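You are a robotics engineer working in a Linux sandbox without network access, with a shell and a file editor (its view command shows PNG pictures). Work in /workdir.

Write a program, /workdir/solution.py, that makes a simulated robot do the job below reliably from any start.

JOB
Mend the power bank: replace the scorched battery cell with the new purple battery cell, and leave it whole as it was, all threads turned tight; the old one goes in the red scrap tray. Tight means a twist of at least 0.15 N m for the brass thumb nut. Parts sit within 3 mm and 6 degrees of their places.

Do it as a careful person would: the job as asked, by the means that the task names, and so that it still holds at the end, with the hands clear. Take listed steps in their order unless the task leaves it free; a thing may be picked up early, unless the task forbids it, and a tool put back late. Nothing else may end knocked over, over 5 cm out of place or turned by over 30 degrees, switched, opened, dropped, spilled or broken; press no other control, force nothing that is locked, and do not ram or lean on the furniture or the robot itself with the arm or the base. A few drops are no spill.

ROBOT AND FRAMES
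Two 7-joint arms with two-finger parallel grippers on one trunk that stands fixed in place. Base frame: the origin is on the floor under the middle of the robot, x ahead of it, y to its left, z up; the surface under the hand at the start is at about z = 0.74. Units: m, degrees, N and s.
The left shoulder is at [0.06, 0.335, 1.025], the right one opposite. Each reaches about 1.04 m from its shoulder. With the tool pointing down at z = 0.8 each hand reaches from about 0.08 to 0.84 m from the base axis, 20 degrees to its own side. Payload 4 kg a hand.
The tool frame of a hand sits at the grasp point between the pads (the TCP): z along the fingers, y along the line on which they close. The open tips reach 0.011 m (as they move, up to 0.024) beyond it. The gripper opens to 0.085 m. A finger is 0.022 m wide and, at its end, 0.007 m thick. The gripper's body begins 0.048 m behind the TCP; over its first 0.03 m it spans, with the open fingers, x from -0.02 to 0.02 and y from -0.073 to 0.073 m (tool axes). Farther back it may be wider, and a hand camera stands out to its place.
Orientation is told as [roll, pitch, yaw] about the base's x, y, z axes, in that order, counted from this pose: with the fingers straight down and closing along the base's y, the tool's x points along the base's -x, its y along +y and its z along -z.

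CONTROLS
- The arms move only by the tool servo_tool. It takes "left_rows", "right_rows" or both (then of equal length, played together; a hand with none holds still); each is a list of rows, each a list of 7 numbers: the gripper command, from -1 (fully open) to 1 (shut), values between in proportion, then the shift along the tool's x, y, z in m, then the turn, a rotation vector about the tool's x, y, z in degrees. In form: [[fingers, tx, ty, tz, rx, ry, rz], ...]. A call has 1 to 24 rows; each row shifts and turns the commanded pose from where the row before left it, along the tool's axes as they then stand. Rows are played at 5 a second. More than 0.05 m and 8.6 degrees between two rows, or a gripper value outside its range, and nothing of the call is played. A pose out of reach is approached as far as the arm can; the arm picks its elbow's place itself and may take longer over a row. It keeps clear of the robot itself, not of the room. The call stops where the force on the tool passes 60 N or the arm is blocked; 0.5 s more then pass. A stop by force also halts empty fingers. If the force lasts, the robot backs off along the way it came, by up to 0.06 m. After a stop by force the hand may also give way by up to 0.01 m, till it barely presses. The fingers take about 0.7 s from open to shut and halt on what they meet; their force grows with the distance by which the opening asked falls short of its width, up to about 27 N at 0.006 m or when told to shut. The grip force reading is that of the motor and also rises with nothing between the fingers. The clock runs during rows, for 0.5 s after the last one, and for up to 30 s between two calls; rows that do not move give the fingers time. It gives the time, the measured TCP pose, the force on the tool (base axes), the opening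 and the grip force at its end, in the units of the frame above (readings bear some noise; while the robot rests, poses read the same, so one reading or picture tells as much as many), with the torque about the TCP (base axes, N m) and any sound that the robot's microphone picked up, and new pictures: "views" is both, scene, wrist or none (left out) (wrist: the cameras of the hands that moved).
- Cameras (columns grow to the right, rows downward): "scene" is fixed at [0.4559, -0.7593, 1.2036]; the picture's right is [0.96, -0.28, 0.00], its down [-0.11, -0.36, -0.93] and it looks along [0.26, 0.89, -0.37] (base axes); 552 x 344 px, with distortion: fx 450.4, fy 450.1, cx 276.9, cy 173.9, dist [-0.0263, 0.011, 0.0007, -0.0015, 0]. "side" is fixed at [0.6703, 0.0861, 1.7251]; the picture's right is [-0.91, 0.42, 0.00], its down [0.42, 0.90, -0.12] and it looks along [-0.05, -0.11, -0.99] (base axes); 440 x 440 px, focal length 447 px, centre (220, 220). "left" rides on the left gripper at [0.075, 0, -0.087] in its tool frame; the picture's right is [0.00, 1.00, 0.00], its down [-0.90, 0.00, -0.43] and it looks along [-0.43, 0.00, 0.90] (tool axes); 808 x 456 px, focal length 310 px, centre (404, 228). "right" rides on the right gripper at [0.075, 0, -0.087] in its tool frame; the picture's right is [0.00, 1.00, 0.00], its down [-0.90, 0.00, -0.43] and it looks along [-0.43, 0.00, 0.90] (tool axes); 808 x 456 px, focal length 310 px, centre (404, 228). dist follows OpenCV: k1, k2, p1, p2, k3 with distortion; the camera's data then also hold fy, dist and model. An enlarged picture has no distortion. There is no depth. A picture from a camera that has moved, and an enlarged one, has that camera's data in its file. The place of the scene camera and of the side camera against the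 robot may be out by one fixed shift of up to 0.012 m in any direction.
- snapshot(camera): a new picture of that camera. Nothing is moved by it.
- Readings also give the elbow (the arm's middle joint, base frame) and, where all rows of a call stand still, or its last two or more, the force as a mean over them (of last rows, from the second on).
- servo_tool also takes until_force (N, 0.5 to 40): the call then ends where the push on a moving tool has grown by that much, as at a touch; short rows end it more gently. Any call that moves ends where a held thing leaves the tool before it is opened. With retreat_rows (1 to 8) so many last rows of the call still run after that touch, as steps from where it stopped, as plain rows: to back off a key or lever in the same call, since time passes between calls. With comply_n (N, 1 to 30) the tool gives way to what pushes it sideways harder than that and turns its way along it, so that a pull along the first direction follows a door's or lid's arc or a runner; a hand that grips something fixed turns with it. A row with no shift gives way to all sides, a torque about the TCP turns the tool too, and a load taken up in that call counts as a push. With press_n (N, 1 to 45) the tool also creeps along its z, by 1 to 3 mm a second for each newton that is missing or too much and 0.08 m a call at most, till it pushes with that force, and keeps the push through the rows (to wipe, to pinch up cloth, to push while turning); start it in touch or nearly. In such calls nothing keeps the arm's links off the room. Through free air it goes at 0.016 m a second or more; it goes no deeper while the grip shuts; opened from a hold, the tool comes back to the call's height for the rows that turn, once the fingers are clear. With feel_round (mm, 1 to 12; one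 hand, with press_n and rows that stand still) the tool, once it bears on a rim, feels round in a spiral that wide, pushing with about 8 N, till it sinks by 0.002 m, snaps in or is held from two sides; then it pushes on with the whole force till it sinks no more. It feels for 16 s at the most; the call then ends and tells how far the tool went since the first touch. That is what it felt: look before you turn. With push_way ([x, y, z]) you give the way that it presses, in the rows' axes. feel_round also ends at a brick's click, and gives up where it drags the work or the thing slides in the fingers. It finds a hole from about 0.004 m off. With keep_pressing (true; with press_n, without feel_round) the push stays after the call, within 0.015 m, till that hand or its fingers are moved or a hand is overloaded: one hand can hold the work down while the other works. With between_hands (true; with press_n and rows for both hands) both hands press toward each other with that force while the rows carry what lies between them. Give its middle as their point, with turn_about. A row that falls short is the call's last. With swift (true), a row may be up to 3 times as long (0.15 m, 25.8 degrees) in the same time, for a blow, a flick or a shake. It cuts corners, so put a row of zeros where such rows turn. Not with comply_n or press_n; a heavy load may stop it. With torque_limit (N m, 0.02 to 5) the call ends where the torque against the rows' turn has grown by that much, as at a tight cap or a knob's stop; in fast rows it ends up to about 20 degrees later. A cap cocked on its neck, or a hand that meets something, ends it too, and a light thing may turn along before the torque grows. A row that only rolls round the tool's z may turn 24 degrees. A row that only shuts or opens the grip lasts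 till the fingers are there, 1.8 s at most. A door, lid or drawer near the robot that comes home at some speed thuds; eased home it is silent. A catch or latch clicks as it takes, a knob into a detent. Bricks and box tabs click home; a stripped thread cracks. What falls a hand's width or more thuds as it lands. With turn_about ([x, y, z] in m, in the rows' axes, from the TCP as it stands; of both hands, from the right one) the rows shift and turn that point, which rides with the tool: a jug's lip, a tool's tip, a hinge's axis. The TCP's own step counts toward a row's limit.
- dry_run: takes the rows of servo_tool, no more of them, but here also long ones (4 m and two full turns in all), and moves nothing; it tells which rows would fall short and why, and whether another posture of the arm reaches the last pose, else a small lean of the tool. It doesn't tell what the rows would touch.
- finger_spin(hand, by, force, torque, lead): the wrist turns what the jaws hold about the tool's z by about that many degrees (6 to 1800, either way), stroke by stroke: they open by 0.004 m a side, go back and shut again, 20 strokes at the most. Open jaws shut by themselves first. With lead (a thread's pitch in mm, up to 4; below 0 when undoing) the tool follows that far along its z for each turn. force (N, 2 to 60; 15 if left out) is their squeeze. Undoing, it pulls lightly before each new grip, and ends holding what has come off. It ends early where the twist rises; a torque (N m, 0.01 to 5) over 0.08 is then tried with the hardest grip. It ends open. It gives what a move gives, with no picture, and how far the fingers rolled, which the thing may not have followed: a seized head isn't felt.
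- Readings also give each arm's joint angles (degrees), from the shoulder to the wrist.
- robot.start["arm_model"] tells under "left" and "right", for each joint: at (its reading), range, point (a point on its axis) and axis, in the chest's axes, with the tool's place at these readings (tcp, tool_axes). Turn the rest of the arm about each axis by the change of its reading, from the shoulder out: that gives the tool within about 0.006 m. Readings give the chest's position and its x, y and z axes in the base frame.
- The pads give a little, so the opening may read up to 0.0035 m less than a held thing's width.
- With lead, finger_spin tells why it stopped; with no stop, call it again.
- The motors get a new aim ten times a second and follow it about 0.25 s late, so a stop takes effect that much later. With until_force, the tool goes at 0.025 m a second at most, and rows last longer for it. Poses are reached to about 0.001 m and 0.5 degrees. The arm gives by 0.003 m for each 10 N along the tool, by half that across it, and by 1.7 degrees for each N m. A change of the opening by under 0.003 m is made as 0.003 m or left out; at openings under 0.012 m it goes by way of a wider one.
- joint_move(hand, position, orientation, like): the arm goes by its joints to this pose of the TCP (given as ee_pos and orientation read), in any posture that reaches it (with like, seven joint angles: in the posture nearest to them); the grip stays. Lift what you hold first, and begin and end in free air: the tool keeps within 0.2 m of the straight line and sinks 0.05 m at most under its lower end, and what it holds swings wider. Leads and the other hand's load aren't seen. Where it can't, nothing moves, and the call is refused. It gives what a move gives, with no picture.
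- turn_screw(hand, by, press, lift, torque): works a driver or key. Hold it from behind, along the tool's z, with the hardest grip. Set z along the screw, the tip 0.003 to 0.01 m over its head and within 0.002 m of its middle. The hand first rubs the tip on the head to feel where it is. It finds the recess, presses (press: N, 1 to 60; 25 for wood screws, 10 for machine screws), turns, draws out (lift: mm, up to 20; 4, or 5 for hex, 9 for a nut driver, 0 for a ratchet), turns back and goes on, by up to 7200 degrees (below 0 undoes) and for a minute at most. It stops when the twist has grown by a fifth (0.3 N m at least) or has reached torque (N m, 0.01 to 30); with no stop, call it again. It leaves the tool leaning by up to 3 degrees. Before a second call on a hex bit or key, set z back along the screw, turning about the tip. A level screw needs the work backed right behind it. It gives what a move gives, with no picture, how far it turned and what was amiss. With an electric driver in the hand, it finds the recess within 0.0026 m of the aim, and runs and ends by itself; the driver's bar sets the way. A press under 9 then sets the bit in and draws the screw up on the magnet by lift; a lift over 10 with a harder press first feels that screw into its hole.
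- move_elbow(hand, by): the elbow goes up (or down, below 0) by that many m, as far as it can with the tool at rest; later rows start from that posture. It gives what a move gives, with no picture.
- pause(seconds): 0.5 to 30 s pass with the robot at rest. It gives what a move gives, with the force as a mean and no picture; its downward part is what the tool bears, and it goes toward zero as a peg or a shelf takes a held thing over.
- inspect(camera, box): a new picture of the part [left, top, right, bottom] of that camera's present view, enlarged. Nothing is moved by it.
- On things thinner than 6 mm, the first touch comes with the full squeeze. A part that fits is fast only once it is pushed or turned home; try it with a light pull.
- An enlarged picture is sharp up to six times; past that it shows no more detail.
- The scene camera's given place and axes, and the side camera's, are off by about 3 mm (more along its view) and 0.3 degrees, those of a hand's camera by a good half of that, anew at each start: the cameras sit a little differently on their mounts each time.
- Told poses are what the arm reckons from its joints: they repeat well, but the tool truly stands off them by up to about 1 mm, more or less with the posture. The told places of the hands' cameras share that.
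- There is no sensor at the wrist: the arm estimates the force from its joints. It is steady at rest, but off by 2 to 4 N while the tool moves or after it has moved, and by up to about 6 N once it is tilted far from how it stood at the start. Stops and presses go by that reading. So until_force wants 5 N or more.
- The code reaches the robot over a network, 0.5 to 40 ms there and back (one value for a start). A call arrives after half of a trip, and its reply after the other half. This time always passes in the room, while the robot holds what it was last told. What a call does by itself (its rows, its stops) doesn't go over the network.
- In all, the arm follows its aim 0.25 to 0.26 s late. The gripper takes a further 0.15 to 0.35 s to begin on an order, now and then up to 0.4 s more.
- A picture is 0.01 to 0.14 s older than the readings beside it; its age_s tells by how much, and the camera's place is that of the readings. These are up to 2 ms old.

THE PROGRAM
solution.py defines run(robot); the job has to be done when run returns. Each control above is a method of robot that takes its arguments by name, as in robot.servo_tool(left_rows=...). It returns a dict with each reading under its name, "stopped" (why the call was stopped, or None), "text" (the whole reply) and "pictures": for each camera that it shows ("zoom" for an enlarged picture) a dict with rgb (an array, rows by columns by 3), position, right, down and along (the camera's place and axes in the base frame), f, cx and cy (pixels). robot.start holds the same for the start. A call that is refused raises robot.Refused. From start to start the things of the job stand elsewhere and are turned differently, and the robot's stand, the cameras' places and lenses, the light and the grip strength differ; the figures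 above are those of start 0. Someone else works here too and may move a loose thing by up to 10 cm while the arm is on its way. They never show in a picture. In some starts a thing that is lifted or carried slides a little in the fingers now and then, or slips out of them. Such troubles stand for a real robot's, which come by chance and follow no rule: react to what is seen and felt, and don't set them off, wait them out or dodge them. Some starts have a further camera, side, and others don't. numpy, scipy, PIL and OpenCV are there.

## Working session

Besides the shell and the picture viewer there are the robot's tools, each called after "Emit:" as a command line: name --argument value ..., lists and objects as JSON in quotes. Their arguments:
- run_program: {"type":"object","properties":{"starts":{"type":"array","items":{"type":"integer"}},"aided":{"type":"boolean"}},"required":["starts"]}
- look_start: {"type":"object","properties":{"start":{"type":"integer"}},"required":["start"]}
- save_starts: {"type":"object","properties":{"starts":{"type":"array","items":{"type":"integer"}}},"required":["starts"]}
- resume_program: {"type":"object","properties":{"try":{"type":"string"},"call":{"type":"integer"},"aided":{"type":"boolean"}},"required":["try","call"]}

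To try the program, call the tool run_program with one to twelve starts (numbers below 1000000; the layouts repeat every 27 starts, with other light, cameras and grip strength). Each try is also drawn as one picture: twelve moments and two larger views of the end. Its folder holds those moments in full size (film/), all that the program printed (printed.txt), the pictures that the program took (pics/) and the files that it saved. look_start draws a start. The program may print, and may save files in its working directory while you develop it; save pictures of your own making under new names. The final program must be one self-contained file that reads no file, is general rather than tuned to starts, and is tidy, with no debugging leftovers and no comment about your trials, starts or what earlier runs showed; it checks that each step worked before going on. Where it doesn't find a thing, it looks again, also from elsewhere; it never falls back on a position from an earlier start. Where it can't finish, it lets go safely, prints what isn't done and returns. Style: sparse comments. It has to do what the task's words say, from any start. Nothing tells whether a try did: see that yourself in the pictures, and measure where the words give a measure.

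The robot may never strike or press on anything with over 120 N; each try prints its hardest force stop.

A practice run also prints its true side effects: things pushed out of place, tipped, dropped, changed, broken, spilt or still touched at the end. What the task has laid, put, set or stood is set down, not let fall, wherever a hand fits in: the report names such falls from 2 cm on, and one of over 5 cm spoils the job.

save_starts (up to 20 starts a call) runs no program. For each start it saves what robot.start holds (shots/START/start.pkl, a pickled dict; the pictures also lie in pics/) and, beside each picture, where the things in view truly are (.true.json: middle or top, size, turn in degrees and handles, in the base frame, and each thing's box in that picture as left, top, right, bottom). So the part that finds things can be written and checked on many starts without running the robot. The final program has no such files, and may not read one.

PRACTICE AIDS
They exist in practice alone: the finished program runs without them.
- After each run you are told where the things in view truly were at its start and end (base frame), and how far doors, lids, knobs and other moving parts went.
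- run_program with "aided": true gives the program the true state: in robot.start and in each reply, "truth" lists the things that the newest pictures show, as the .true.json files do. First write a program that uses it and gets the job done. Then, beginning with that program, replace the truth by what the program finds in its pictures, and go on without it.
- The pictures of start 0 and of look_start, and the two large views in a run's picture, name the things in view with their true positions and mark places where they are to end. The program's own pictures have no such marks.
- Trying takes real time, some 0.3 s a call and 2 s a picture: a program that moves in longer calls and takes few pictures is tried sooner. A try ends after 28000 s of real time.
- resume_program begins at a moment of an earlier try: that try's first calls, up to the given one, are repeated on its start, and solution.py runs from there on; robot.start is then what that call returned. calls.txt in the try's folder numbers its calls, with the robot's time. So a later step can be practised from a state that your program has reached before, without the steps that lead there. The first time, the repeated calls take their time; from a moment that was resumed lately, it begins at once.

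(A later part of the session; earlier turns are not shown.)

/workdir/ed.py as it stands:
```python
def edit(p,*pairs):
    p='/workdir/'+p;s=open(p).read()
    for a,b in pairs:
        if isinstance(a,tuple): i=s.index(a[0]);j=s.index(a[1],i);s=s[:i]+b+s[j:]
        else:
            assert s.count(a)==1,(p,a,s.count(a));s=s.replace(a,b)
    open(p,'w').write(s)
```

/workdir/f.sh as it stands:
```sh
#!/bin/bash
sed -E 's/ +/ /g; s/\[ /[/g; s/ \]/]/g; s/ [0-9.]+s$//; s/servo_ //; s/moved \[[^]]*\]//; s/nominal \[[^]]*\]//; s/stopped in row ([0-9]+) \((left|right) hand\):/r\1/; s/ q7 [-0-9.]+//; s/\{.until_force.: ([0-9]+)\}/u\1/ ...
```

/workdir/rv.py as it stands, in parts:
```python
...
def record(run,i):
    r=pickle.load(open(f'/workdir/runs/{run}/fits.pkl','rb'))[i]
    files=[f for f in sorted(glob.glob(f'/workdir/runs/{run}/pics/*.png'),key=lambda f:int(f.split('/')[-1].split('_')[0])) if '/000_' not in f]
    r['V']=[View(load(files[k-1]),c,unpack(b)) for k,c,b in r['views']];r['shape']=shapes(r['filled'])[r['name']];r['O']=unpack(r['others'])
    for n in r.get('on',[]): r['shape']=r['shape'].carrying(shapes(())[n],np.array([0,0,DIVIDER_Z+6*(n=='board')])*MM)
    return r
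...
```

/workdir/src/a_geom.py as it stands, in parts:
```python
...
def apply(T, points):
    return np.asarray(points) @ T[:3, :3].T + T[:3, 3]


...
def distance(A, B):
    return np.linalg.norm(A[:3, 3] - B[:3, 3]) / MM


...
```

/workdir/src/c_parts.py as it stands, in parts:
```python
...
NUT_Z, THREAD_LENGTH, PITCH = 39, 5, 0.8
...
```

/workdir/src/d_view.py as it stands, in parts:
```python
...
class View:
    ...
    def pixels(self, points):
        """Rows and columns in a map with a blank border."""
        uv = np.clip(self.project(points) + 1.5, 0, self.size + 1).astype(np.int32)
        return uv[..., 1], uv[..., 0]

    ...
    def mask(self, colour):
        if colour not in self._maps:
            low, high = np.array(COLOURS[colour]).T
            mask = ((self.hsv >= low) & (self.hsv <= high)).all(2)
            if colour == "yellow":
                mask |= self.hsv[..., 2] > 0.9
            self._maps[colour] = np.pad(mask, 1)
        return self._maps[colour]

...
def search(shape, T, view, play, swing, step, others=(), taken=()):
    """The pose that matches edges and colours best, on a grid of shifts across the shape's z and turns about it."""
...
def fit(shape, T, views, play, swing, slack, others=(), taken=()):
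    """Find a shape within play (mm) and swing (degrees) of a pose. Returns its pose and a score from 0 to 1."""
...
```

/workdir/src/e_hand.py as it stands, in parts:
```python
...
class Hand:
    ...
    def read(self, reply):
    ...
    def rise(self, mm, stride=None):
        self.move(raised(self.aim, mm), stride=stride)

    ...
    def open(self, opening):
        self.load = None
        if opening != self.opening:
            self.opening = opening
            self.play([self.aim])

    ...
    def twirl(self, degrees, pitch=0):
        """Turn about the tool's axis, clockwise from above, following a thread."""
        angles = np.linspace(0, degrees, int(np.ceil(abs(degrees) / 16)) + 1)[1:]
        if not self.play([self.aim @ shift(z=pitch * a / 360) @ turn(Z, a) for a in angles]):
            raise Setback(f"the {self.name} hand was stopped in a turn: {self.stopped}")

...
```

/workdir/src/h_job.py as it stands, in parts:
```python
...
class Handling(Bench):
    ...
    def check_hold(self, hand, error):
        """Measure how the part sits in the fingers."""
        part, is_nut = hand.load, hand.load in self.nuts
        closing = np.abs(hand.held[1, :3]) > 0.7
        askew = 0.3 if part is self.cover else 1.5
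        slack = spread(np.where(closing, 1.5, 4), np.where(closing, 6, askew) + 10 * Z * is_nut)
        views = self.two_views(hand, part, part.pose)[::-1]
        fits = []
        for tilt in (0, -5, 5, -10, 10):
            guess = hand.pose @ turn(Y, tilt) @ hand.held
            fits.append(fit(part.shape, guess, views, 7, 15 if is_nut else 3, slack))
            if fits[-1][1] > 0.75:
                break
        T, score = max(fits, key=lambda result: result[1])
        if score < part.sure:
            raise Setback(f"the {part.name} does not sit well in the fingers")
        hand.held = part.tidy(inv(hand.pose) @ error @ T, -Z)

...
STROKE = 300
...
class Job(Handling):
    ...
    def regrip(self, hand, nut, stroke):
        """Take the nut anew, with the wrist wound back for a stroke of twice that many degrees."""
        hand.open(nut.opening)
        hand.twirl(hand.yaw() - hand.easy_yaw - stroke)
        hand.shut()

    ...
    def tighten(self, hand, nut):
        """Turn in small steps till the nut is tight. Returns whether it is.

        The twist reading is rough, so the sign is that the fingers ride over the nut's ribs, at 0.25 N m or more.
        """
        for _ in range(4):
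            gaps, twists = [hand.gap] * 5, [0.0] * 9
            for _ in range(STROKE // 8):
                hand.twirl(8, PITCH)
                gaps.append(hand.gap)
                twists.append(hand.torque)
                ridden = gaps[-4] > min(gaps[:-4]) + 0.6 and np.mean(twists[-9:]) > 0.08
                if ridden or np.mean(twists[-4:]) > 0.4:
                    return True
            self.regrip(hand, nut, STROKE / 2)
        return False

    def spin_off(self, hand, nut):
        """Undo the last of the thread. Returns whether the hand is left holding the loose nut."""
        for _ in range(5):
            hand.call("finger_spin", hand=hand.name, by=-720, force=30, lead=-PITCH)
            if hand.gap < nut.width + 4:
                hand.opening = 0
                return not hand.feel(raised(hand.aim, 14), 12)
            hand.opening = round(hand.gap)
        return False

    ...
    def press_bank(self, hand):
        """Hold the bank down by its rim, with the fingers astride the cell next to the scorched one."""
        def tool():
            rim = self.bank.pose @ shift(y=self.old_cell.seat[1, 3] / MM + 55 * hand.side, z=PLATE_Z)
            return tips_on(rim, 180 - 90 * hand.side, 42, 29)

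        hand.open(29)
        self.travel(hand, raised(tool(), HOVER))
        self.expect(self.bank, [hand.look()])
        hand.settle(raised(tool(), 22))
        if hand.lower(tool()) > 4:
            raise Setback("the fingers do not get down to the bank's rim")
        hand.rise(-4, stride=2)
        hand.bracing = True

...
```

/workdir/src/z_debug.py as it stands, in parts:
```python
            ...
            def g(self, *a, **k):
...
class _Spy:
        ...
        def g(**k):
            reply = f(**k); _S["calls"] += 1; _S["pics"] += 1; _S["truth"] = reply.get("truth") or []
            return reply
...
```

```bash
cd /workdir && n=$(grep -n ">> screw_on nut" runs/028_start134/log.txt | sed -n 2p | cut -d: -f1); tail -n +$n runs/028_start134/log.txt | grep -v ">> choose" | grep -v " Tz " | head -n 100 | sed -E 's/ +/ /g; s/\[ /[/g; s/ \]/]/g; s/stopped in row ([0-9]+) \((left|right) hand\):/r\1/; s/ play [0-9]+//; s/ [0-9.]+s$//; s/servo_ //' | cut -c1-150
```

```text
[455 838.3] >> screw_on nut
[455 838.3] >> bring_home nut
[455 838.3] grip 7.5 left [0. 0. 26.88 180. 0. 30.] 35.4
[455 838.3] grip 7.5 left [0. 0. 26.88 180. 0. 30.] 35.4
[455 838.3] >> take_bearings nut
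[456 839.6] L 1 [553.3 47.3 836.9] [-0.1, -4.8, -89.6] F [0.8, -0.7, -0.8] gap 35.1 q7 -103.7 
[457 842.1] R 9 [439.6 -400.6 985.7] [-0.1, -0.1, 179.6] F [-0.2, -0.5, -0.7] gap 34.0 q7 14.4 
[458 844.4] L 9 [551.9 81.3 830.5] [0.1, 0.0, -143.4] F [0.4, -1.8, -0.8] gap 35.1 q7 -59.1 
[460 844.4] fit#89 cover pic [79, 80] score 0.63 [553.02 -39.93 748.91 -0.07 -0.01 0.18] moved [-0.79 -0.67 -0.09 -0.07 -0.01 -0.18]
[460 844.4] >> stud_offset nut
[460 844.4] -> stud_offset [0.32 -0.97]
[460 844.4] place [552.96 80.1 789. 0. 0. 6.57] error [0. -0.05 0.23 0.07 0. -0.]
[460 844.4] >> close_on nut
[460 844.4] grip 7.5 left [0. 0. 26.88 180. 0. 30.] 35.4
[461 846.7] L 7 [552. 151.3 821.4] [0.0, 0.0, -143.3] F [-1.0, -1.2, 0.8] gap 35.1 q7 -52.2 
[462 846.7] fit#91 nut pic [81] score 0.94 [552.89 150.99 746.45 -0.08 0.11 6.71] moved [0.18 0.15 1.45 -0.08 0.11 -0.04]
[463 848.8] L 3 [552.2 151.4 797.9] [0.1, 0.0, -143.3] F [0.2, 0.1, -0.6] gap 35.1 q7 -52.0 
[464 849.7] L 2 [553.1 150.8 796.7] [0.0, 0.0, -143.3] F [-0.4, 0.0, -0.6] gap 35.1 q7 -52.0 
[465 852.0] L 9 {'until_force': 6} [552.8 151.1 771.] [0.0, 0.0, -143.3] F [0.6, -1.3, -1.2] gap 35.1 q7 -51.7 
[466 853.2] L 1 [552.7 151. 772.2] [0.1, 0.0, -143.3] F [0.6, -1.4, -1.5] gap 24.8 q7 -51.7 
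[467 855.3] L 4 [552.8 150. 824.5] [0.0, 0.0, -143.3] F [-0.9, -1.0, -2.1] gap 24.8 q7 -52.2 
[468 856.8] L 5 [552.8 79.8 829.2] [0.0, 0.0, -143.3] F [-0.2, -0.3, -0.6] gap 24.8 q7 -59.1 
[468 856.8] >> check_hold left
[470 856.8] fit#92 nut pic [83, 82] score 1.00 [552.49 79.62 802.83 -0.4 1.01 6.88] moved [-0.33 -0.15 0.51 -0.4 1.01 0.18]
[470 856.8] held [-0.14 0.07 26.15 179.78 -1.04 29.81] nominal [0. 0. 26.88 180. 0. 30.]
[471 858.1] L 3 [552.7 80. 829.4] [0.2, 1.0, -143.6] F [-0.4, -1.4, -0.7] gap 24.8 q7 -59.5 
[472 859.3] L 3 [553.1 80.2 822.4] [0.2, 0.9, -143.6] F [0.4, -1.3, -0.7] gap 24.8 q7 -59.4 
[472 859.3] >> lower
[473 861.0] L 6 {'until_force': 6} [552.6 80.3 815.6] [0.1, 0.9, -143.6] F [0.2, -1.0, -1.3] gap 24.8 q7 -59.4 r6 TOUCH 
[473 861.0] -> lower 0.45
[474 862.1] L 1 [552.5 80.3 815.5] [0.1, 0.9, -143.6] F [0.0, -1.2, -1.6] gap 35.6 q7 -59.3 
[475 863.4] L 4 [552.5 80.1 865.7] [0.1, 1.0, -143.6] F [-0.8, -2.1, 0.1] gap 35.6 q7 -59.7 
[475 863.4] >> close_on cover
[475 863.4] grip 7.5 right [-0. -85.86 37.69 180. 5. -90.] 51
[476 864.6] R 1 [439.7 -400.2 985.8] [-0.1, -0.1, -179.9] F [-1.1, -0.4, -0.2] gap 51.3 q7 14.8 
[477 867.9] L 10 [440.4 399.2 979.2] [0.1, 0.2, 179.9] F [-0.2, -2.0, 0.1] gap 35.6 q7 11.9 
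[478 871.3] R 14 [551.6 -129.2 841.9] [0.2, -5.2, 90.1] F [0.7, -0.8, -1.6] gap 51.3 q7 -89.4 
[479 871.3] fit#93 cover pic [84] score 1.00 [553.59 -39.15 749.53 0.4 -0. 0.51] moved [0.57 0.78 0.53 0.4 -0. 0.33]
[480 872.6] R 3 [553.7 -126.8 817.3] [0.2, -5.3, 90.7] F [-0.7, 0.3, -1.5] gap 51.3 q7 -88.0 
[481 873.5] R 2 [553.6 -127.5 813.5] [0.1, -5.3, 90.7] F [-0.7, -0.3, -0.1] gap 51.3 q7 -87.8 
[482 874.5] R 2 [553.9 -127.2 812.3] [0.1, -5.3, 90.7] F [-0.8, 0.1, -0.2] gap 51.3 q7 -87.7 
[483 875.4] R 2 [553.9 -127.2 812.3] [0.1, -5.3, 90.7] F [-0.7, 0.0, -0.1] gap 51.3 q7 -87.7 
[484 877.5] R 8 {'until_force': 6} [554.8 -125. 786.9] [0.1, -5.3, 90.7] F [0.4, -0.4, 0.4] gap 51.3 q7 -86.8 
[485 879.1] R 1 [554.8 -125.1 786.9] [0.1, -5.3, 90.7] F [0.3, -0.6, 0.5] gap 40.0 q7 -86.8 
[485 879.1] >> close_on nut
[485 879.1] grip 7.4 left [0. -0. 26.88 180. 0. -0.] 35.4
[486 882.5] L 10 [553.1 81.4 867.] [0.1, 0.0, -173.2] F [0.7, -0.5, -0.3] gap 35.6 q7 -33.1 
[487 882.5] fit#94 nut pic [85] score 1.00 [553.09 80.51 789.37 -0.01 0.18 8.97] moved [0.41 -1.42 0.37 -0.01 0.18 2.08]
[488 883.8] L 3 [553.1 80.3 841.9] [0.0, 0.0, -173.2] F [0.3, -1.3, -0.4] gap 35.6 q7 -33.1 
[489 886.1] L 9 {'until_force': 6} [553. 80.3 817.] [0.0, 0.0, -173.2] F [0.6, -0.8, 0.2] gap 35.6 q7 -33.1 
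[490 887.4] L 1 [553. 80.8 817.] [0.0, 0.0, -173.2] F [0.6, 0.7, 0.7] gap 24.8 q7 -33.1 
[491 890.6] L 12 [553.3 80.9 816.4] [-0.1, -0.1, 9.8] F [0.1, -0.4, -0.7] gap 24.8 q7 113.2 
[492 891.7] L 1 [553.2 80.8 816.4] [0.0, -0.2, 9.7] F [-0.1, -1.1, -0.6] gap 35.9 q7 113.2 
[493 896.7] L 19 [553. 80.2 816.4] [0.1, -0.2, -49.9] F [1.3, -0.4, 0.0] gap 35.9 q7 -121.4 
[494 897.9] L 1 [553.1 80.4 816.7] [0.1, -0.2, -49.8] F [1.4, -0.9, 0.0] gap 24.3 q7 -121.5 
[495 902.9] L 19 [553.7 80.7 816.2] [0.0, 0.0, 9.8] F [0.2, -0.4, -0.7] gap 24.3 q7 111.3 
[496 904.0] L 1 [552.9 80.6 816.5] [0.0, 0.0, 9.9] F [-0.2, -0.4, -1.3] gap 35.6 q7 111.3 
[497 908.8] L 19 [552.9 80. 817.2] [0.2, -0.1, -49.6] F [-0.9, -0.3, -0.7] gap 35.6 q7 -120.1 
[498 910.0] L 1 [553.1 80.7 816.9] [0.1, -0.1, -50.2] F [-1.8, -0.2, -1.1] gap 24.3 q7 -119.5 
[499 915.5] L 19 [553.2 80.9 816.2] [0.1, -0.4, 10.1] F [0.2, 0.9, -0.5] gap 24.0 q7 109.6 
[500 917.4] L 1 [553.3 80.6 816.4] [0.0, -0.1, 10.1] F [0.5, -1.4, -0.1] gap 34.8 q7 109.9 
[501 922.4] L 19 [553.2 80.1 816.3] [0.1, 0.0, -50.0] F [0.3, -2.4, 0.5] gap 34.8 q7 -124.0 
[502 923.5] L 1 [553.4 80.3 816.4] [0.2, 0.0, -49.9] F [0.5, -2.6, 0.8] gap 24.8 q7 -124.2 
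[503 928.4] L 19 [553.6 80.6 815.8] [0.1, -0.2, 9.7] F [0.3, 2.5, -0.8] gap 24.8 q7 108.5 
[504 929.7] L 1 [552.8 80.4 816.4] [0.1, -0.2, 9.7] F [0.4, -0.3, -0.5] gap 35.6 q7 108.4 
[505 934.5] L 19 [553.3 80.2 816.3] [0.2, -0.2, -49.7] F [2.0, -0.6, -1.5] gap 35.6 q7 -123.3 
[506 935.9] L 1 [553.1 80.4 816.8] [0.2, -0.1, -50.0] F [1.5, -1.3, -1.6] gap 24.8 q7 -123.1 
[507 940.7] L 19 [553.6 80.4 816.3] [0.1, -0.2, 10.1] F [0.6, -1.2, -1.1] gap 24.8 q7 103.7 
[508 941.8] L 1 [553.3 79.5 816.3] [0.1, -0.2, 10.1] F [0.3, 0.0, -0.2] gap 35.6 q7 103.6 
[509 946.5] L 19 [553.1 79.7 816.5] [0.3, -0.1, -49.7] F [0.4, -0.2, -0.3] gap 35.6 q7 -119.4 
[510 947.8] L 1 [553.3 80.1 816.3] [0.4, -0.1, -49.7] F [0.9, -0.1, -0.2] gap 24.0 q7 -119.4 
[511 952.5] L 19 [553.8 80.7 816.5] [0.2, -0.3, 9.8] F [-0.4, 0.7, -1.5] gap 23.5 q7 105.3 
[512 953.7] L 1 [553.4 80. 816.4] [-0.2, 0.0, 9.9] F [-0.8, -1.3, -1.3] gap 34.8 q7 105.5 
[513 958.5] L 19 [552.8 79.9 816.4] [0.3, 0.0, -49.9] F [0.0, -0.4, -0.8] gap 34.8 q7 -120.8 
[514 959.6] L 1 [553.1 80.3 816.2] [0.3, 0.0, -49.8] F [1.0, 0.2, -1.2] gap 24.8 q7 -120.9 
[515 964.5] L 19 [553.2 80.4 816.2] [0.1, -0.2, 9.8] F [0.1, 0.2, 0.0] gap 24.8 q7 106.0 
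[516 965.4] L 1 [553.2 80.2 816.4] [0.1, -0.2, 9.8] F [-0.5, -1.0, 0.3] gap 35.6 q7 106.0 
[517 970.1] L 19 [552.7 79.9 816.6] [0.2, -0.2, -49.9] F [0.0, -1.0, -1.2] gap 35.6 q7 -117.0 
[518 971.3] L 1 [553. 80.2 816.5] [0.3, -0.2, -49.9] F [1.3, -0.7, -0.8] gap 24.8 q7 -117.0 
[519 972.8] L 5 [552.6 80.3 816.3] [0.0, 0.0, -125.1] F [-0.5, -0.3, -0.9] gap 24.8 q7 -72.4 
[520 973.9] L 1 [553. 80.2 816.5] [0.0, 0.0, -125.1] F [-0.1, -0.5, -0.9] gap 35.6 q7 -72.3 
[521 975.6] L 5 [553.5 80. 816.4] [0.1, -0.1, -49.8] F [0.2, -1.3, -0.7] gap 35.6 q7 -124.2 
[522 976.9] L 1 [553.5 80. 816.6] [0.1, -0.1, -50.2] F [-0.3, -1.3, -0.4] gap 24.8 q7 -123.9 
[522 976.9] >> tighten left nut
[560 1007.0] L 1 [552.9 80.7 816.2] [0.0, -0.3, 13.9] F [0.2, -0.6, -0.8] gap 35.6 q7 123.8 
[561 1011.9] L 19 [553.2 80.2 816.9] [0.2, 0.1, -49.9] F [0.8, -1.7, -0.9] gap 35.6 q7 -116.9 
[562 1013.1] L 1 [553.5 80.7 816.8] [0.2, 0.1, -49.9] F [0.9, -0.3, -0.6] gap 24.0 q7 -117.0 
[600 1045.9] L 1 [553.2 80.1 816.2] [0.0, 0.1, 13.9] F [0.4, -0.5, -0.2] gap 35.1 q7 138.7 
[601 1051.0] L 19 [553.2 80.2 816.2] [0.3, 0.0, -49.8] F [0.5, -1.6, -0.5] gap 35.1 q7 -115.2 
[602 1052.3] L 1 [553.7 80.8 816.5] [0.4, 0.1, -49.9] F [1.4, -0.4, 0.3] gap 24.3 q7 -115.1 
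[640 1084.9] L 1 [552.9 79.8 816.1] [0.0, -0.3, 14.0] F [-0.6, -1.3, 0.2] gap 35.1 q7 143.8 
[641 1090.8] L 19 [552.9 80.7 816.4] [0.2, 0.0, -50.1] F [0.4, -1.3, 0.4] gap 35.1 q7 -113.1 
[642 1092.0] L 1 [553. 81.1 816.6] [0.3, 0.0, -50.1] F [1.3, 0.5, 0.4] gap 24.8 q7 -113.1 
[680 1125.2] L 1 [553.6 80.3 816.1] [0.2, -0.2, 14.1] F [1.4, -0.4, -1.1] gap 35.6 q7 149.8 
[681 1130.5] L 19 [552.4 80.6 816.1] [0.2, -0.2, -49.8] F [0.3, -1.1, -0.2] gap 35.6 q7 -112.9 
[682 1131.8] L 1 [553.4 80.9 816.4] [0.2, -0.2, -49.7] F [0.9, 0.7, -0.6] gap 24.8 q7 -113.1 
[682 1131.8] -> tighten 0.0
[683 1132.9] L 1 [552.9 80. 816.5] [0.2, -0.2, -49.7] F [0.7, -0.5, -1.3] gap 34.8 q7 -113.2 
[684 1134.4] L 4 [552.2 80.4 866.5] [0.2, -0.2, -49.7] F [0.1, -0.6, -1.3] gap 34.8 q7 -115.1 
[684 1134.4] !! screw_on the nut does not sit right
```

```bash
cd /workdir && python - <<'EOF'
import glob,re,numpy as np
for d in sorted(glob.glob('runs/02[578]_*')):
    s=open(d+'/log.txt').read();g=re.findall(r'grip ([\d.]+) gap',s)
    for b in s.split('>> tighten')[1:3]:
        h=b.split()[0][0];b=b.split('-> tighten')[0];r=np.array(re.findall(r'Tz (-?[\d.]+) gap ([\d.]+)',b),float)[:66]
        T=r[:,0];G=np.round((r[:,1]-23.3)/.39).astype(int)
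        print(d[5:8],d.split('start')[1].rjust(3),h,g[0][:2],' '.join('%3d'%round(100*T[i:i+4].mean()) for i in range(0,len(T),4)))
        print(' '*12,' '.join(''.join(str(max(x,0)) for x in G[i:i+4]).ljust(4) for i in range(0,len(T),4)).replace(' ',''))
EOF
```

```text
025  28 r 33  11  -1  12  22  49
             22222222222212223
025  28 l 33 -13 -11  -4 -15   1   5   8  29  29  27  18
             4444444444444444444444444421222222223234432
025  36 r 38   1   3   8  21  42
             444444444444421122
025  36 l 38   6   3   4  16  15  21  33
             2222222222222222222222222222
025  42 r 42  -7 -22 -16   4  21 -12
             3333333333322212223444
025  42 l 42  -5 -15  -8   3  -4   0  19  23  30   8  26  13
             333333333333333333222222222222223333444322334422
025  49 r 33  -4  -8 -10   6  12   7
             4444444444442212234431
025  49 l 33  -8   8   4  -2   9  22  24  12  25  32  -2
             33333333333333333333333333334432222233443
027  29 r 30  -2  -1  -1   8  11  20  22  37  22  18  25
             44444444444444444432211112222222223444224442
027  29 l 30 -14 -16 -11  -3  -1   3   7  23  18   3  12  23
             444444444444444444444442112222222234443234422
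027  30 r 35  -7  -8 -14  -2  12   4
             44444444444322122234432
027  30 l 35  -1  -5  -5   4   4  12  20  29  28   5  22  19
             444444444444444444321111112222222234444234431
027  31 r 27   0   1  -4  17  11
             33333333333221223443
027  31 l 27  14  13  10  22  23  18  27  19  40
             333333333333333333333333333344422223
027  33 r 33   7   6  10  35  51
             33333333333221222
027  33 l 33  -4  -8  -3   0  16  19  29  12  34  36  16
             3333333333333333333333333333444222222234431
027  35 r 31   3   8   5  31  20  32
             222222222222222234432
027  35 l 31   4   5  -1   9  12  22  31  26   0
             222222222222222211111222222223443
027  40 r 39  -1   1   5  12  34  14
             44444444444442112224442
027  40 l 39   1   6   0  13  18  22  28  39  58
             222222222222222211111111222222222
027  46 r 28   3   3   1  10  27   3
             444444444444431223443
027  46 l 28 -11  -7  -7  -4  -6   9  11   3   3   4   9   5  14   3
             333333333333333322222222233334442234443134431344224442
027  50 r 33  -6   5   8   9  33 -16
             444444444432212223443
027  50 l 33   0   3   4   9   7  16  26  25  25
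             444444444444432222111122222222223443
028 108 r 39  11   9   9  24  52
             222222222222112223
028 108 l 39   8   4  12   9  14  15  15  34  40
             44444444444444444432211112222222222
028 119 r 26 -12  -9 -12   3   3  18
             33333333333221223443244
028 119 l 26   3   2   3  -3   9  17  25  28   7
             44444444444444432221111122222223443
028 120 r 38  -1   1  -2  18  24   5
             333333333332222224442
028 120 l 38 -10 -15  -4  -8   1   7  24  43
             11111111111111111111111122222222
028 122 r 31  16  14  23  36  22  59
             222222222222122234422
028 122 l 31   4   6  10   5  16  17  34  32  16
             222222222222222222222222222222234432
028 124 r 31  -9   5  -9   8  13  16
             4444444444444212224442
028 124 l 31 -15  -7 -15  -6   0   4   8  22   7
             22222222222222222111112222222223344
028 125 r 33 -18 -11   2   3  22   2
             4444444444444312224442
028 125 l 33 -15  -8 -14  -6   3  11  13  20  10
             11111111111111111111222222222223344
028 126 r 29   0  -2  -7  12  20   0
             4444444444443212234431
028 126 l 29  -1  11  -1   0  10  17  26  27  28  12  19  20
             444444444444444444444444444422222234443134432
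028 128 r 27 -18 -16  -6   0   8  -2  14  11
             44444444444421223443134432444234
028 128 l 27   0 -15  -4  -4   6  16  14  18  29  10  14
             33333333333333333333333333334422223444313443
028 132 r 42  -8  -9  -8  16  30   1
             22222222222222222234432
028 132 l 42  -6 -10  -3 -10  -5  10  -4  12  21  32   6  36
             444444444444444444444444421122222222222334422
028 133 r 39   9  -6  -1   8  38  15
             44444444444444212223443
028 133 l 39   4  -1   2   1  13  24  30  30  64
             2222222222222222222111111222222222
028 134 r 32   0  -2  -8  14   8   8  29
             3333333333333334442234432
028 134 l 32 -15 -20 -15 -13  -6   3   8  -4  17   6   5  -4  -2   8   0   1  12
             444444444444444433344444444422222223444423443134422443234432444234
```

```bash
cd /workdir && F='s/ +/ /g; s/\[ /[/g; s/ \]/]/g; s/stopped in row ([0-9]+) \((left|right) hand\):/r\1/; s/ play [0-9]+//; s/ [0-9.]+s$//; s/servo_ //'; grep -B12 -m1 "does not reach its place" runs/028_start134/log.txt | sed -E "$F" | cut -c1-150; echo ...; grep -B14 -m1 "nut slipped" runs/028_start134/log.txt | sed -E "$F" | cut -c1-170; echo ...; grep -B9 -m1 "does not sit well" runs/028_start125/log.txt | sed -E "$F" | cut -c1-170; echo ...;  grep -B10 -A8 -m1 "lower 15.16" runs/028_start134/log.txt | sed -E "$F" | cut -c1-170
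```

```text
[700 1165.1] fit#104 cover pic [90] score 0.63 [553.56 -39.32 749.55 0.37 0. 0.5] moved [0.72 1.12 0.55 0.37 0. 0.05]
[701 1166.5] R 3 [553.9 -127. 812.] [0.3, -5.2, 90.7] F [0.3, -2.4, -1.0] gap 51.3 q7 -86.6 
[702 1167.4] R 2 [554.1 -127.1 812.2] [0.3, -5.2, 90.7] F [0.2, -2.5, -1.0] gap 51.3 q7 -86.6 
[703 1169.6] R 8 {'until_force': 6} [553.9 -125.3 786.9] [0.3, -5.2, 90.7] F [-0.9, -0.2, 0.5] gap 51.3 q7 -85.6 
[704 1171.2] R 1 [554.4 -125.8 786.6] [0.3, -5.2, 90.7] F [-0.7, -0.8, -1.2] gap 40.0 q7 -85.5 
[704 1171.2] >> close_on nut
[704 1171.2] >> choose_grip nut
[704 1171.2] grip 7.4 left [0. -0. 26.88 180. 0. -0.] 35.4
[705 1172.5] L 1 [438.4 399.7 988.4] [-0.1, 0.0, -179.8] F [-0.6, -1.3, 0.8] gap 35.1 q7 34.5 
[706 1175.8] L 10 [552.4 82.4 869.4] [0.0, 0.2, -179.2] F [1.1, -1.7, -0.1] gap 34.8 q7 2.2 
[707 1175.8] fit#105 nut pic [91] score 1.00 [552.94 80.62 783.62 -0.09 0.1 -6.68] moved [0.44 -1.08 -0.38 -0.09 0.1 -7.19]
[708 1177.9] L 3 [552.9 80.8 844.6] [-0.1, 0.3, -179.3] F [0.7, -0.1, 0.6] gap 34.8 q7 2.9 
[708 1177.9] !! close_on the left hand does not reach its place
...
[745 1479.9] -> stud_offset [-0.05 -0.62]
[745 1479.9] place [551.48 81.08 789. 0. 0. -11.82] error [0.01 -0.22 0.26 0.28 0.02 0.]
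[745 1479.9] >> close_on nut
[745 1479.9] >> choose_grip nut
[745 1479.9] grip 7.5 left [0. -0. 26.88 180. 0. -30.] 35.4
[746 1482.3] L 7 [553.8 150.4 822.1] [-0.2, -0.3, 138.0] F [0.8, -0.5, -0.6] gap 35.9 q7 14.8 
[747 1482.3] fit#114 nut pic [98] score 0.94 [553.04 151.44 745.26 0. 0.07 -12.04] moved [-0.3 0.37 0.26 0. 0.07 -0.]
[748 1483.6] L 3 [553.2 150.9 796.7] [-0.2, -0.3, 138.0] F [0.3, -0.5, 0.5] gap 35.9 q7 14.4 
[749 1484.5] L 2 [553.3 150.9 797.2] [-0.2, -0.3, 138.0] F [0.2, -0.6, 0.4] gap 35.9 q7 14.5 
[750 1485.4] L 2 [553.2 150.9 797.1] [-0.2, -0.3, 138.0] F [0.2, -0.6, 0.5] gap 35.9 q7 14.5 
[751 1486.4] L 2 [553.7 151.9 796.3] [-0.2, -0.3, 138.0] F [0.5, -1.0, 0.1] gap 35.9 q7 14.6 
[752 1488.7] L 9 {'until_force': 6} [553. 152.3 771.] [-0.2, -0.3, 138.0] F [1.5, -0.7, 0.4] gap 35.9 q7 14.2 
[753 1489.8] L 1 [553.1 152.5 771.9] [-0.2, -0.3, 138.0] F [0.9, -0.3, -0.1] gap 24.3 q7 14.2 
[754 1491.1] L 4 [553.1 151.9 825.1] [-0.2, -0.2, 138.0] F [-0.4, -0.9, 0.3] gap 0.0 q7 14.9 r4 the held thing left the tool; the commanded pose is now the measured one 
[754 1491.1] !! bring_home the nut slipped from the fingers
...
[441 834.4] L 1 [606.6 101.1 771.8] [0.2, -0.2, -144.7] F [0.1, 1.7, 2.0] gap 24.8 q7 -50.9 
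[442 835.9] L 4 [606.5 101. 825.] [0.2, -0.2, -144.7] F [0.2, 1.6, -0.9] gap 24.8 q7 -51.5 
[443 837.4] L 5 [601.7 30.2 830.8] [0.3, -0.2, -145.1] F [1.3, 3.5, 0.7] gap 24.8 q7 -57.8 
[443 837.4] >> check_hold left
[445 837.4] fit#81 nut pic [76, 75] score 0.09 [601.27 29.77 804.25 -0.43 0.69 5.61] moved [-0.46 -0.23 0.33 -0.07 0.66 0.71]
[445 837.4] fit#82 nut pic [76, 75] score 0.09 [601.21 29.65 804.14 -0.74 0.72 5.55] moved [1.49 0.83 0.26 2.07 -3.67 0.59]
[445 837.4] fit#83 nut pic [76, 75] score 0.09 [601.31 29.86 804.33 -0.13 0.69 5.55] moved [-2.4 -1.29 0.55 -2.23 5.02 0.53]
[445 837.4] fit#84 nut pic [76, 75] score 0.09 [601.16 29.53 804.05 -1.19 0.71 5.69] moved [3.45 1.87 0.41 4.08 -8.04 0.47]
[445 837.4] fit#85 nut pic [76, 75] score 0.18 [608.39 34.87 804.59 3.81 -9.15 8.68] moved [3.03 1.91 -0.34 -0.24 -0.21 4.08]
[445 837.4] !! check_hold the nut does not sit well in the fingers
...
[282 599.4] fit#60 retainer pic [49, 48] score 0.75 [555.11 -39.6 788.68 -0.65 0.06 0.45] moved [-0.07 -0.1 1.69 -0.65 -0.24 -0.05]
[282 599.4] fit#61 retainer pic [49, 48] score 0.75 [555.11 -39.6 788.68 -0.66 0.06 0.45] moved [-0.07 1.82 1.77 4.34 -0.23 -0.07]
[282 599.4] fit#62 retainer pic [49, 48] score 0.75 [555.11 -39.6 788.68 -0.65 0.07 0.45] moved [-0.07 -2.02 1.78 -5.65 -0.23 -0.03]
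[282 599.4] fit#63 retainer pic [49, 48] score 0.75 [555.11 -39.61 788.68 -0.66 0.09 0.45] moved [-0.08 3.74 2.01 9.34 -0.2 -0.08]
[282 599.4] fit#64 retainer pic [49, 48] score 0.80 [555.35 -37.73 791.39 2.02 0.39 0.16] moved [0.16 -1.63 4.39 -7.98 0.03 -0.35]
[282 599.4] held [-0.49 -0.8 20.29 179.66 2.24 90.34] nominal [0. 0. 23.81 180. 0. 90.]
[283 601.2] L 3 [554.5 -40.3 811.1] [0.3, -2.3, -89.2] F [0.0, -1.5, -0.3] gap 24.0 q7 -112.7 
[284 602.4] L 3 [554.8 -40.4 803.3] [0.4, -2.1, -89.2] F [-0.2, 0.0, 3.5] gap 24.0 q7 -112.8 
[284 602.4] >> lower
[285 603.4] L 7 {'until_force': 6} [554.9 -40.4 803.2] [0.3, -2.3, -89.2] F [-0.5, -2.5, -0.8] gap 24.0 q7 -112.6 r3 TOUCH 
[285 603.4] -> lower 15.16
[286 604.8] L 4 [554.9 -40.2 818.7] [0.4, -2.2, -89.2] F [0.8, -1.3, -0.5] gap 24.0 q7 -112.9 
[286 604.8] >> check_hold left
[288 604.8] fit#65 retainer pic [51, 50] score 0.75 [554.95 -41.04 796.78 -0.78 -0.26 0.78] moved [-0.48 -1.67 -1.62 -0.82 -0.2 0.31]
[288 604.8] fit#66 retainer pic [51, 50] score 0.75 [554.95 -41.05 796.78 -0.79 -0.29 0.78] moved [-0.49 0.24 -1.62 4.17 -0.23 0.32]
[288 604.8] fit#67 retainer pic [51, 50] score 0.81 [554.54 -39.1 799.33 1.87 0.15 1.16] moved [-0.85 -1.41 0.9 -3.17 0.24 0.64]
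[288 604.8] held [-0.05 -0.16 20.23 179.17 4.29 89.62] nominal [0. 0. 23.81 180. 0. 90.]
[289 606.3] L 3 [554.8 -40. 817.6] [0.5, -4.4, -89.7] F [-0.4, -0.8, -0.1] gap 24.0 q7 -110.7 
[290 607.5] L 3 [554.7 -40.2 803.] [0.6, -4.2, -89.8] F [0.0, -1.4, 1.2] gap 24.0 q7 -110.4 
```

```bash
cd /workdir && F='s/ +/ /g; s/\[ /[/g; s/ \]/]/g; s/stopped in row ([0-9]+) \((left|right) hand\):/r\1/; s/ play [0-9]+//; s/ [0-9.]+s$//; s/servo_ //'; grep -B4 -A22 -m1 "cover slipped" runs/028_start133/log.txt | sed -E "$F" | cut -c1-150; grep -l "slipped" runs/0[12]*/printed.txt | while read f; do echo $f $(grep slipped $f); done; ls -d runs/0{16,17,18,25,27,28}_* | wc -l
```

```text
[313 641.2] R 2 [528.3 -165.8 806.2] [-0.1, 0.2, -90.0] F [0.0, 0.9, 1.0] gap 50.8 q7 51.8 
[314 643.6] R 9 {'until_force': 6} [527.7 -165.8 781.2] [-0.2, 0.2, -90.0] F [-0.8, 0.8, 0.7] gap 50.8 q7 50.8 
[315 645.2] R 1 [528.5 -165.7 782.1] [-0.1, 0.2, -90.0] F [-0.8, -0.8, 4.1] gap 40.0 q7 50.8 
[316 646.7] R 5 [528.4 -166.1 841.2] [0.0, 0.2, -90.0] F [0.7, 0.9, -0.1] gap 0.0 q7 53.1 r5 the held thing left the tool; the commanded pose is now t
[316 646.7] !! bring_home the cover slipped from the fingers
[316 646.7] !! put_on the cover slipped from the fingers
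[316 646.7] >> recover
[317 647.8] R 1 [528.3 -166. 841.] [-0.1, 0.2, -90.0] F [0.6, 0.2, -0.8] gap 9.9 q7 53.1 
[317 647.8] >> review
[318 651.2] R 14 [578. -111.8 981.5] [-5.1, 11.0, 179.6] F [-0.8, 0.0, 0.4] gap 9.9 q7 -24.6 
[319 653.1] R 1 [578.1 -112. 980.6] [-5.1, 11.0, 179.5] F [-0.4, -0.2, 0.9] gap 85.3 q7 -24.6 
[320 653.1] >> find cover
[321 654.7] R 5 [491. -195.4 981.] [-4.1, 11.6, 179.7] F [0.0, -0.1, 0.9] gap 85.3 q7 -18.1 
[322 654.7] fit#67 cover pic [60] score 1.00 [528.58 -177.62 745.54 0.12 -0.01 -0.81] moved [-0.06 0.02 0.54 0.12 -0.01 -0.86]
[322 654.7] fit#68 cover pic [60] score 1.00 [528.58 -177.63 745.53 0.17 -0.02 -0.81] moved [0. -0.01 -0.01 0.05 -0.01 -0.]
[322 654.7] fit#69 cover pic [60] score 1.00 [528.67 -177.64 745.53 0.21 -0.17 -0.81] moved [0.09 -0.01 -0.01 0.04 -0.16 -0.]
[322 654.7] fit#70 bank pic [59] score 0.91 [605.78 -90.22 746.77 -0.27 0.01 -0.18] moved [-1.16 0.09 1.77 -0.27 0.01 0.07]
[322 654.7] fit#71 tray pic [59] score 1.00 [685.57 101. 744.63 -0.26 -0.05 -0.13] moved [-0.55 0.26 -0.37 -0.26 -0.05 -0.24]
[322 654.7] fit#72 cradle pic [59] score 1.00 [675.4 -291.08 744.06 -0.01 0.02 0.04] moved [1.31 -0.64 -0.94 -0.01 0.02 -0.02]
[322 654.7] fit#73 nut pic [59] score 0.95 [604.9 -282.84 742.83 0.03 0. 11.22] moved [-0.69 -1.14 -2.17 0.03 0. -1.08]
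[322 654.7] fit#74 nut pic [59] score 0.95 [603.54 104.81 743.29 -0.03 -0. 5.25] moved [-0.47 3.12 -1.71 -0.03 -0. 0.3]
[322 654.7] >> put_on cover
[322 654.7] >> bring_home cover
[322 654.7] >> choose_grip cover
[322 654.7] grip 7.5 right [0. 12. 36.82 180. 0. 90.] 51
[322 654.7] >> choose_grip cover
[322 654.7] grip 7.5 right [0. 12. 36.82 180. 0. 90.] 51
runs/016_start3/printed.txt Setback: the retainer slipped from the fingers
runs/017_start0/printed.txt Setback: the new cell slipped from the fingers Setback: the board slipped from the fingers
runs/025_start28/printed.txt Setback: the cover slipped from the fingers Setback: the board slipped from the fingers
runs/028_start118/printed.txt Setback: the retainer slipped from the fingers
runs/028_start133/printed.txt Setback: the cover slipped from the fingers
runs/028_start134/printed.txt Setback: the nut slipped from the fingers
36
```

```bash
cd /workdir && python rv.py 028_start125 81 028_start120 $(grep -A3 ">> off_seat cover" runs/028_start120/log.txt | grep -o "fit#[0-9]*" | head -1 | cut -c5-)
```

```text
028_start125 81 nut 0.09 [601.27  29.77 804.25  -0.43   0.69   5.61]
028_start120 72 cover 0.41 [652.51 109.79 749.36  -1.25   0.03  -0.68]
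```

View /tmp/m.png

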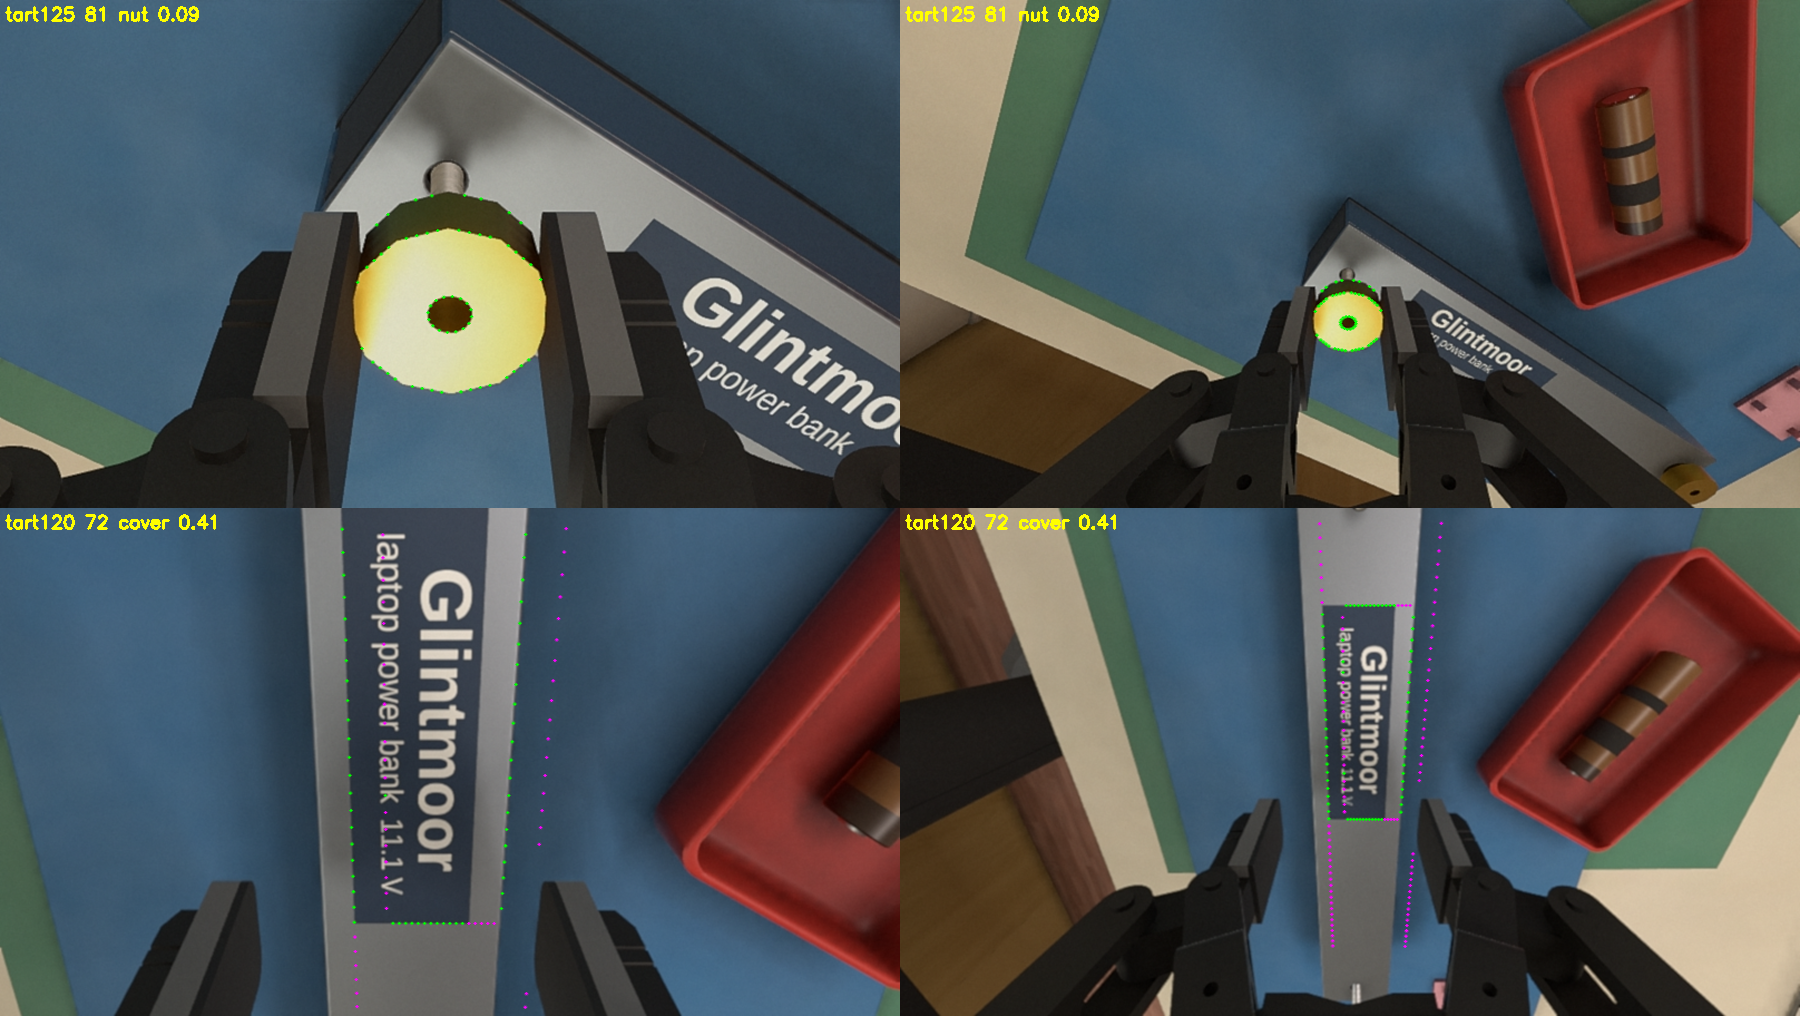

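```bash
cd /workdir; python - <<'EOF'
import sys;sys.argv=['x']
exec(open('rv.py').read().split("if __name__")[0])
r=record('028_start125',81);v=r['V'][0]
p=apply(r['T'],r['shape'].patches[0][1]);a,b=v.pixels(p);print(v.hsv[a-1,b-1])
import re
for d in sorted(glob.glob('runs/02[578]_*')):
    L=open(d+'/log.txt').read().split('>> press_bank')[1].split('>> close_on')[0].split('\n')
    F=[re.search(r'\[([^\]]*)\] \[[^\]]*\] F (\[[^\]]*\])',l[14:]) for l in L if 'servo_' in l][-3:]
    print(d[-3:],*[f"{f[1].split()[2]}:{eval(f[2])[2]}" for f in F],end=' | ')
EOF
```

```text
[[59.456  0.281  0.87 ]
 [57.838  0.148  0.87 ]
 [55.777  0.44   0.869]
 [58.753  0.228  0.87 ]]
t28 794.6:-3.6 773.9:-1.5 773.8:3.6 | t36 795.2:-1.4 773.7:0.4 773.6:5.7 | t42 794.7:0.3 773.7:2.4 773.6:7.6 | t49 794.6:1.1 774.5:2.3 774.4:8.5 | t29 794.8:1.7 772.9:1.6 772.8:6.9 | t30 794.7:1.1 773.9:0.4 773.8:5.7 | t31 795.4:1.2 773.9:-0.2 773.8:5.6 | t33 794.9:-1.5 773.8:-0.2 773.7:5.3 | t35 795.2:2.4 773.3:2.9 773.2:10.3 | t40 795.4:0.8 773.9:1.8 773.8:6.4 | t46 794.5:0.6 773.6:2.9 773.5:8.9 | t50 794.7:-0.3 773.7:-0.3 773.6:4.7 | 108 794.9:2.0 773.7:5.1 773.7:10.5 | 118 794.6:-4.0 773.3:-2.9 773.2:3.0 | 119 795.3:3.7 772.5:4.0 772.4:10.0 | 120 794.8:0.1 773.9:1.9 773.8:7.1 | 122 795.1:-0.9 773.6:-0.3 773.5:6.9 | 124 795.1:0.1 773.7:0.5 773.7:7.1 | 125 794.7:0.2 773.6:1.2 773.5:7.7 | 126 795.3:0.1 774.2:1.0 774.1:7.5 | 128 795.1:-0.6 773.8:0.0 773.7:6.0 | 132 795.1:1.4 773.4:1.4 773.3:6.4 | 133 795.2:-1.9 773.9:-0.8 773.8:5.6 | 134 795.3:-0.2 773.8:0.4 773.6:7.1 | 
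```

```bash
cd /workdir && python - <<'EOF'
from ed import edit
edit('src/d_view.py',
 ('''                mask |= self.hsv[..., 2] > 0.9
''','''                mask |= self.hsv[..., 2] > np.clip(0.93 * self.hsv[..., 2].max(), 0.7, 0.9)  # glare on the brass
'''))
edit('src/h_job.py',
 (('''        The twist reading is rough,''','''    def spin_off'''),
  '''        The twist reading is rough, so the main sign is that the fingers ride over the nut's ribs, at 0.25 N m or more.
        """
        twists, ribs = [], 0
        for _ in range(4):
            gaps = []
            for _ in range(STROKE // 8):
                hand.twirl(8, PITCH)
                twists.append(hand.torque)
                if hand.gap > min(gaps, default=hand.gap) + 0.55:
                    ribs, gaps = ribs + 1, []
                gaps.append(hand.gap)
                if ribs == 2 or np.mean(twists[-4:]) > np.mean(twists[:8]) + 0.42:
                    return True
            self.regrip(hand, nut, STROKE / 2)
        return False

'''),
 ('''            fits.append(fit(part.shape, guess, views, 7, 15 if is_nut else 3, slack))
            if fits[-1][1] > 0.75:
''','''            T, score = fit(part.shape, guess, views, 7, 15 if is_nut else 3, slack)
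            fits.append((T, score - 0.02 * max(0, distance(T, part.pose) - 2)))
            if fits[-1][1] > 0.72:
'''),
 ('hand.rise(-4, stride=2)','hand.rise(-9, stride=2)'),
)
EOF
python - <<'EOF'
# replay the recorded tightening traces through the new rule
import glob,re,numpy as np
out=[]
for d in sorted(glob.glob('/workdir/runs/02[578]_*')):
    s=open(d+'/log.txt').read()
    for b in s.split('>> tighten')[1:]:
        b=b.split('-> tighten')[0];r=np.array(re.findall(r'Tz (-?[\d.]+) gap ([\d.]+)',b),float)
        tw=[];ribs=0;gaps=[];res='-'
        for i,(t,g) in enumerate(r):
            if i%37==0: gaps=[]
            tw.append(t)
            if g>min(gaps,default=g)+.55: ribs+=1;gaps=[]
            gaps.append(g)
            if ribs==2 or np.mean(tw[-4:])>np.mean(tw[:8])+.42: res='R' if ribs==2 else 'T';break
        sm=np.convolve(tw,np.ones(3)/3,'valid').max()-np.mean(tw[:8])
        out.append(f"{res}{ribs}:{i+1}/{len(r)}:{sm:.2f}")
print(' '.join(out))
EOF
grep -hE "fit#[0-9]+ " runs/02[578]_*/log.txt -A1 | grep -B1 " held " | grep -o "score [0-9.]* .*moved \[[^]]*\]" | python -c "
import sys,re,numpy as np
R=[(float(l.split()[1]),np.linalg.norm([float(x) for x in re.search(r'moved \[([^\]]*)',l)[1].split()[:3]])) for l in sys.stdin]
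R=np.array(R);print(len(R),np.sort(R[:,0])[:8],np.sort(R[:,1])[-12:].round(1))"
```

```text
-1:17/17:0.38 T1:38/43:0.47 -0:18/18:0.36 -0:28/28:0.33 -1:22/22:0.38 R2:45/48:0.44 -1:22/22:0.30 -0:41/41:0.37 R2:41/44:0.43 R2:42/45:0.39 -1:23/23:0.22 R2:42/45:0.34 -1:20/20:0.24 -0:36/36:0.29 -0:17/17:0.43 T0:38/43:0.46 -1:21/21:0.30 -1:33/33:0.30 -1:23/23:0.37 T0:33/33:0.48 -1:21/21:0.31 R2:36/54:0.24 -1:21/21:0.38 -1:36/36:0.32 -1:18/18:0.41 -1:35/35:0.34 R2:22/23:0.22 -1:35/35:0.28 -1:21/21:0.37 T0:31/32:0.57 R2:18/21:0.27 -1:36/36:0.34 -1:22/22:0.17 -1:35/35:0.38 -1:22/22:0.39 -1:35/35:0.37 R2:19/22:0.29 R2:41/45:0.27 R2:22/32:0.38 R2:41/44:0.41 -1:23/23:0.44 R2:42/45:0.41 R2:21/23:0.44 T1:34/34:0.48 -1:25/25:0.18 R2:43/148:0.36 R2:43/148:0.35 T0:35/131:0.47
152 [0.35 0.36 0.4  0.65 0.76 0.76 0.77 0.78] [2.2 2.4 2.5 2.6 2.9 3.  3.  3.6 4.3 4.7 6.1 6.9]
```

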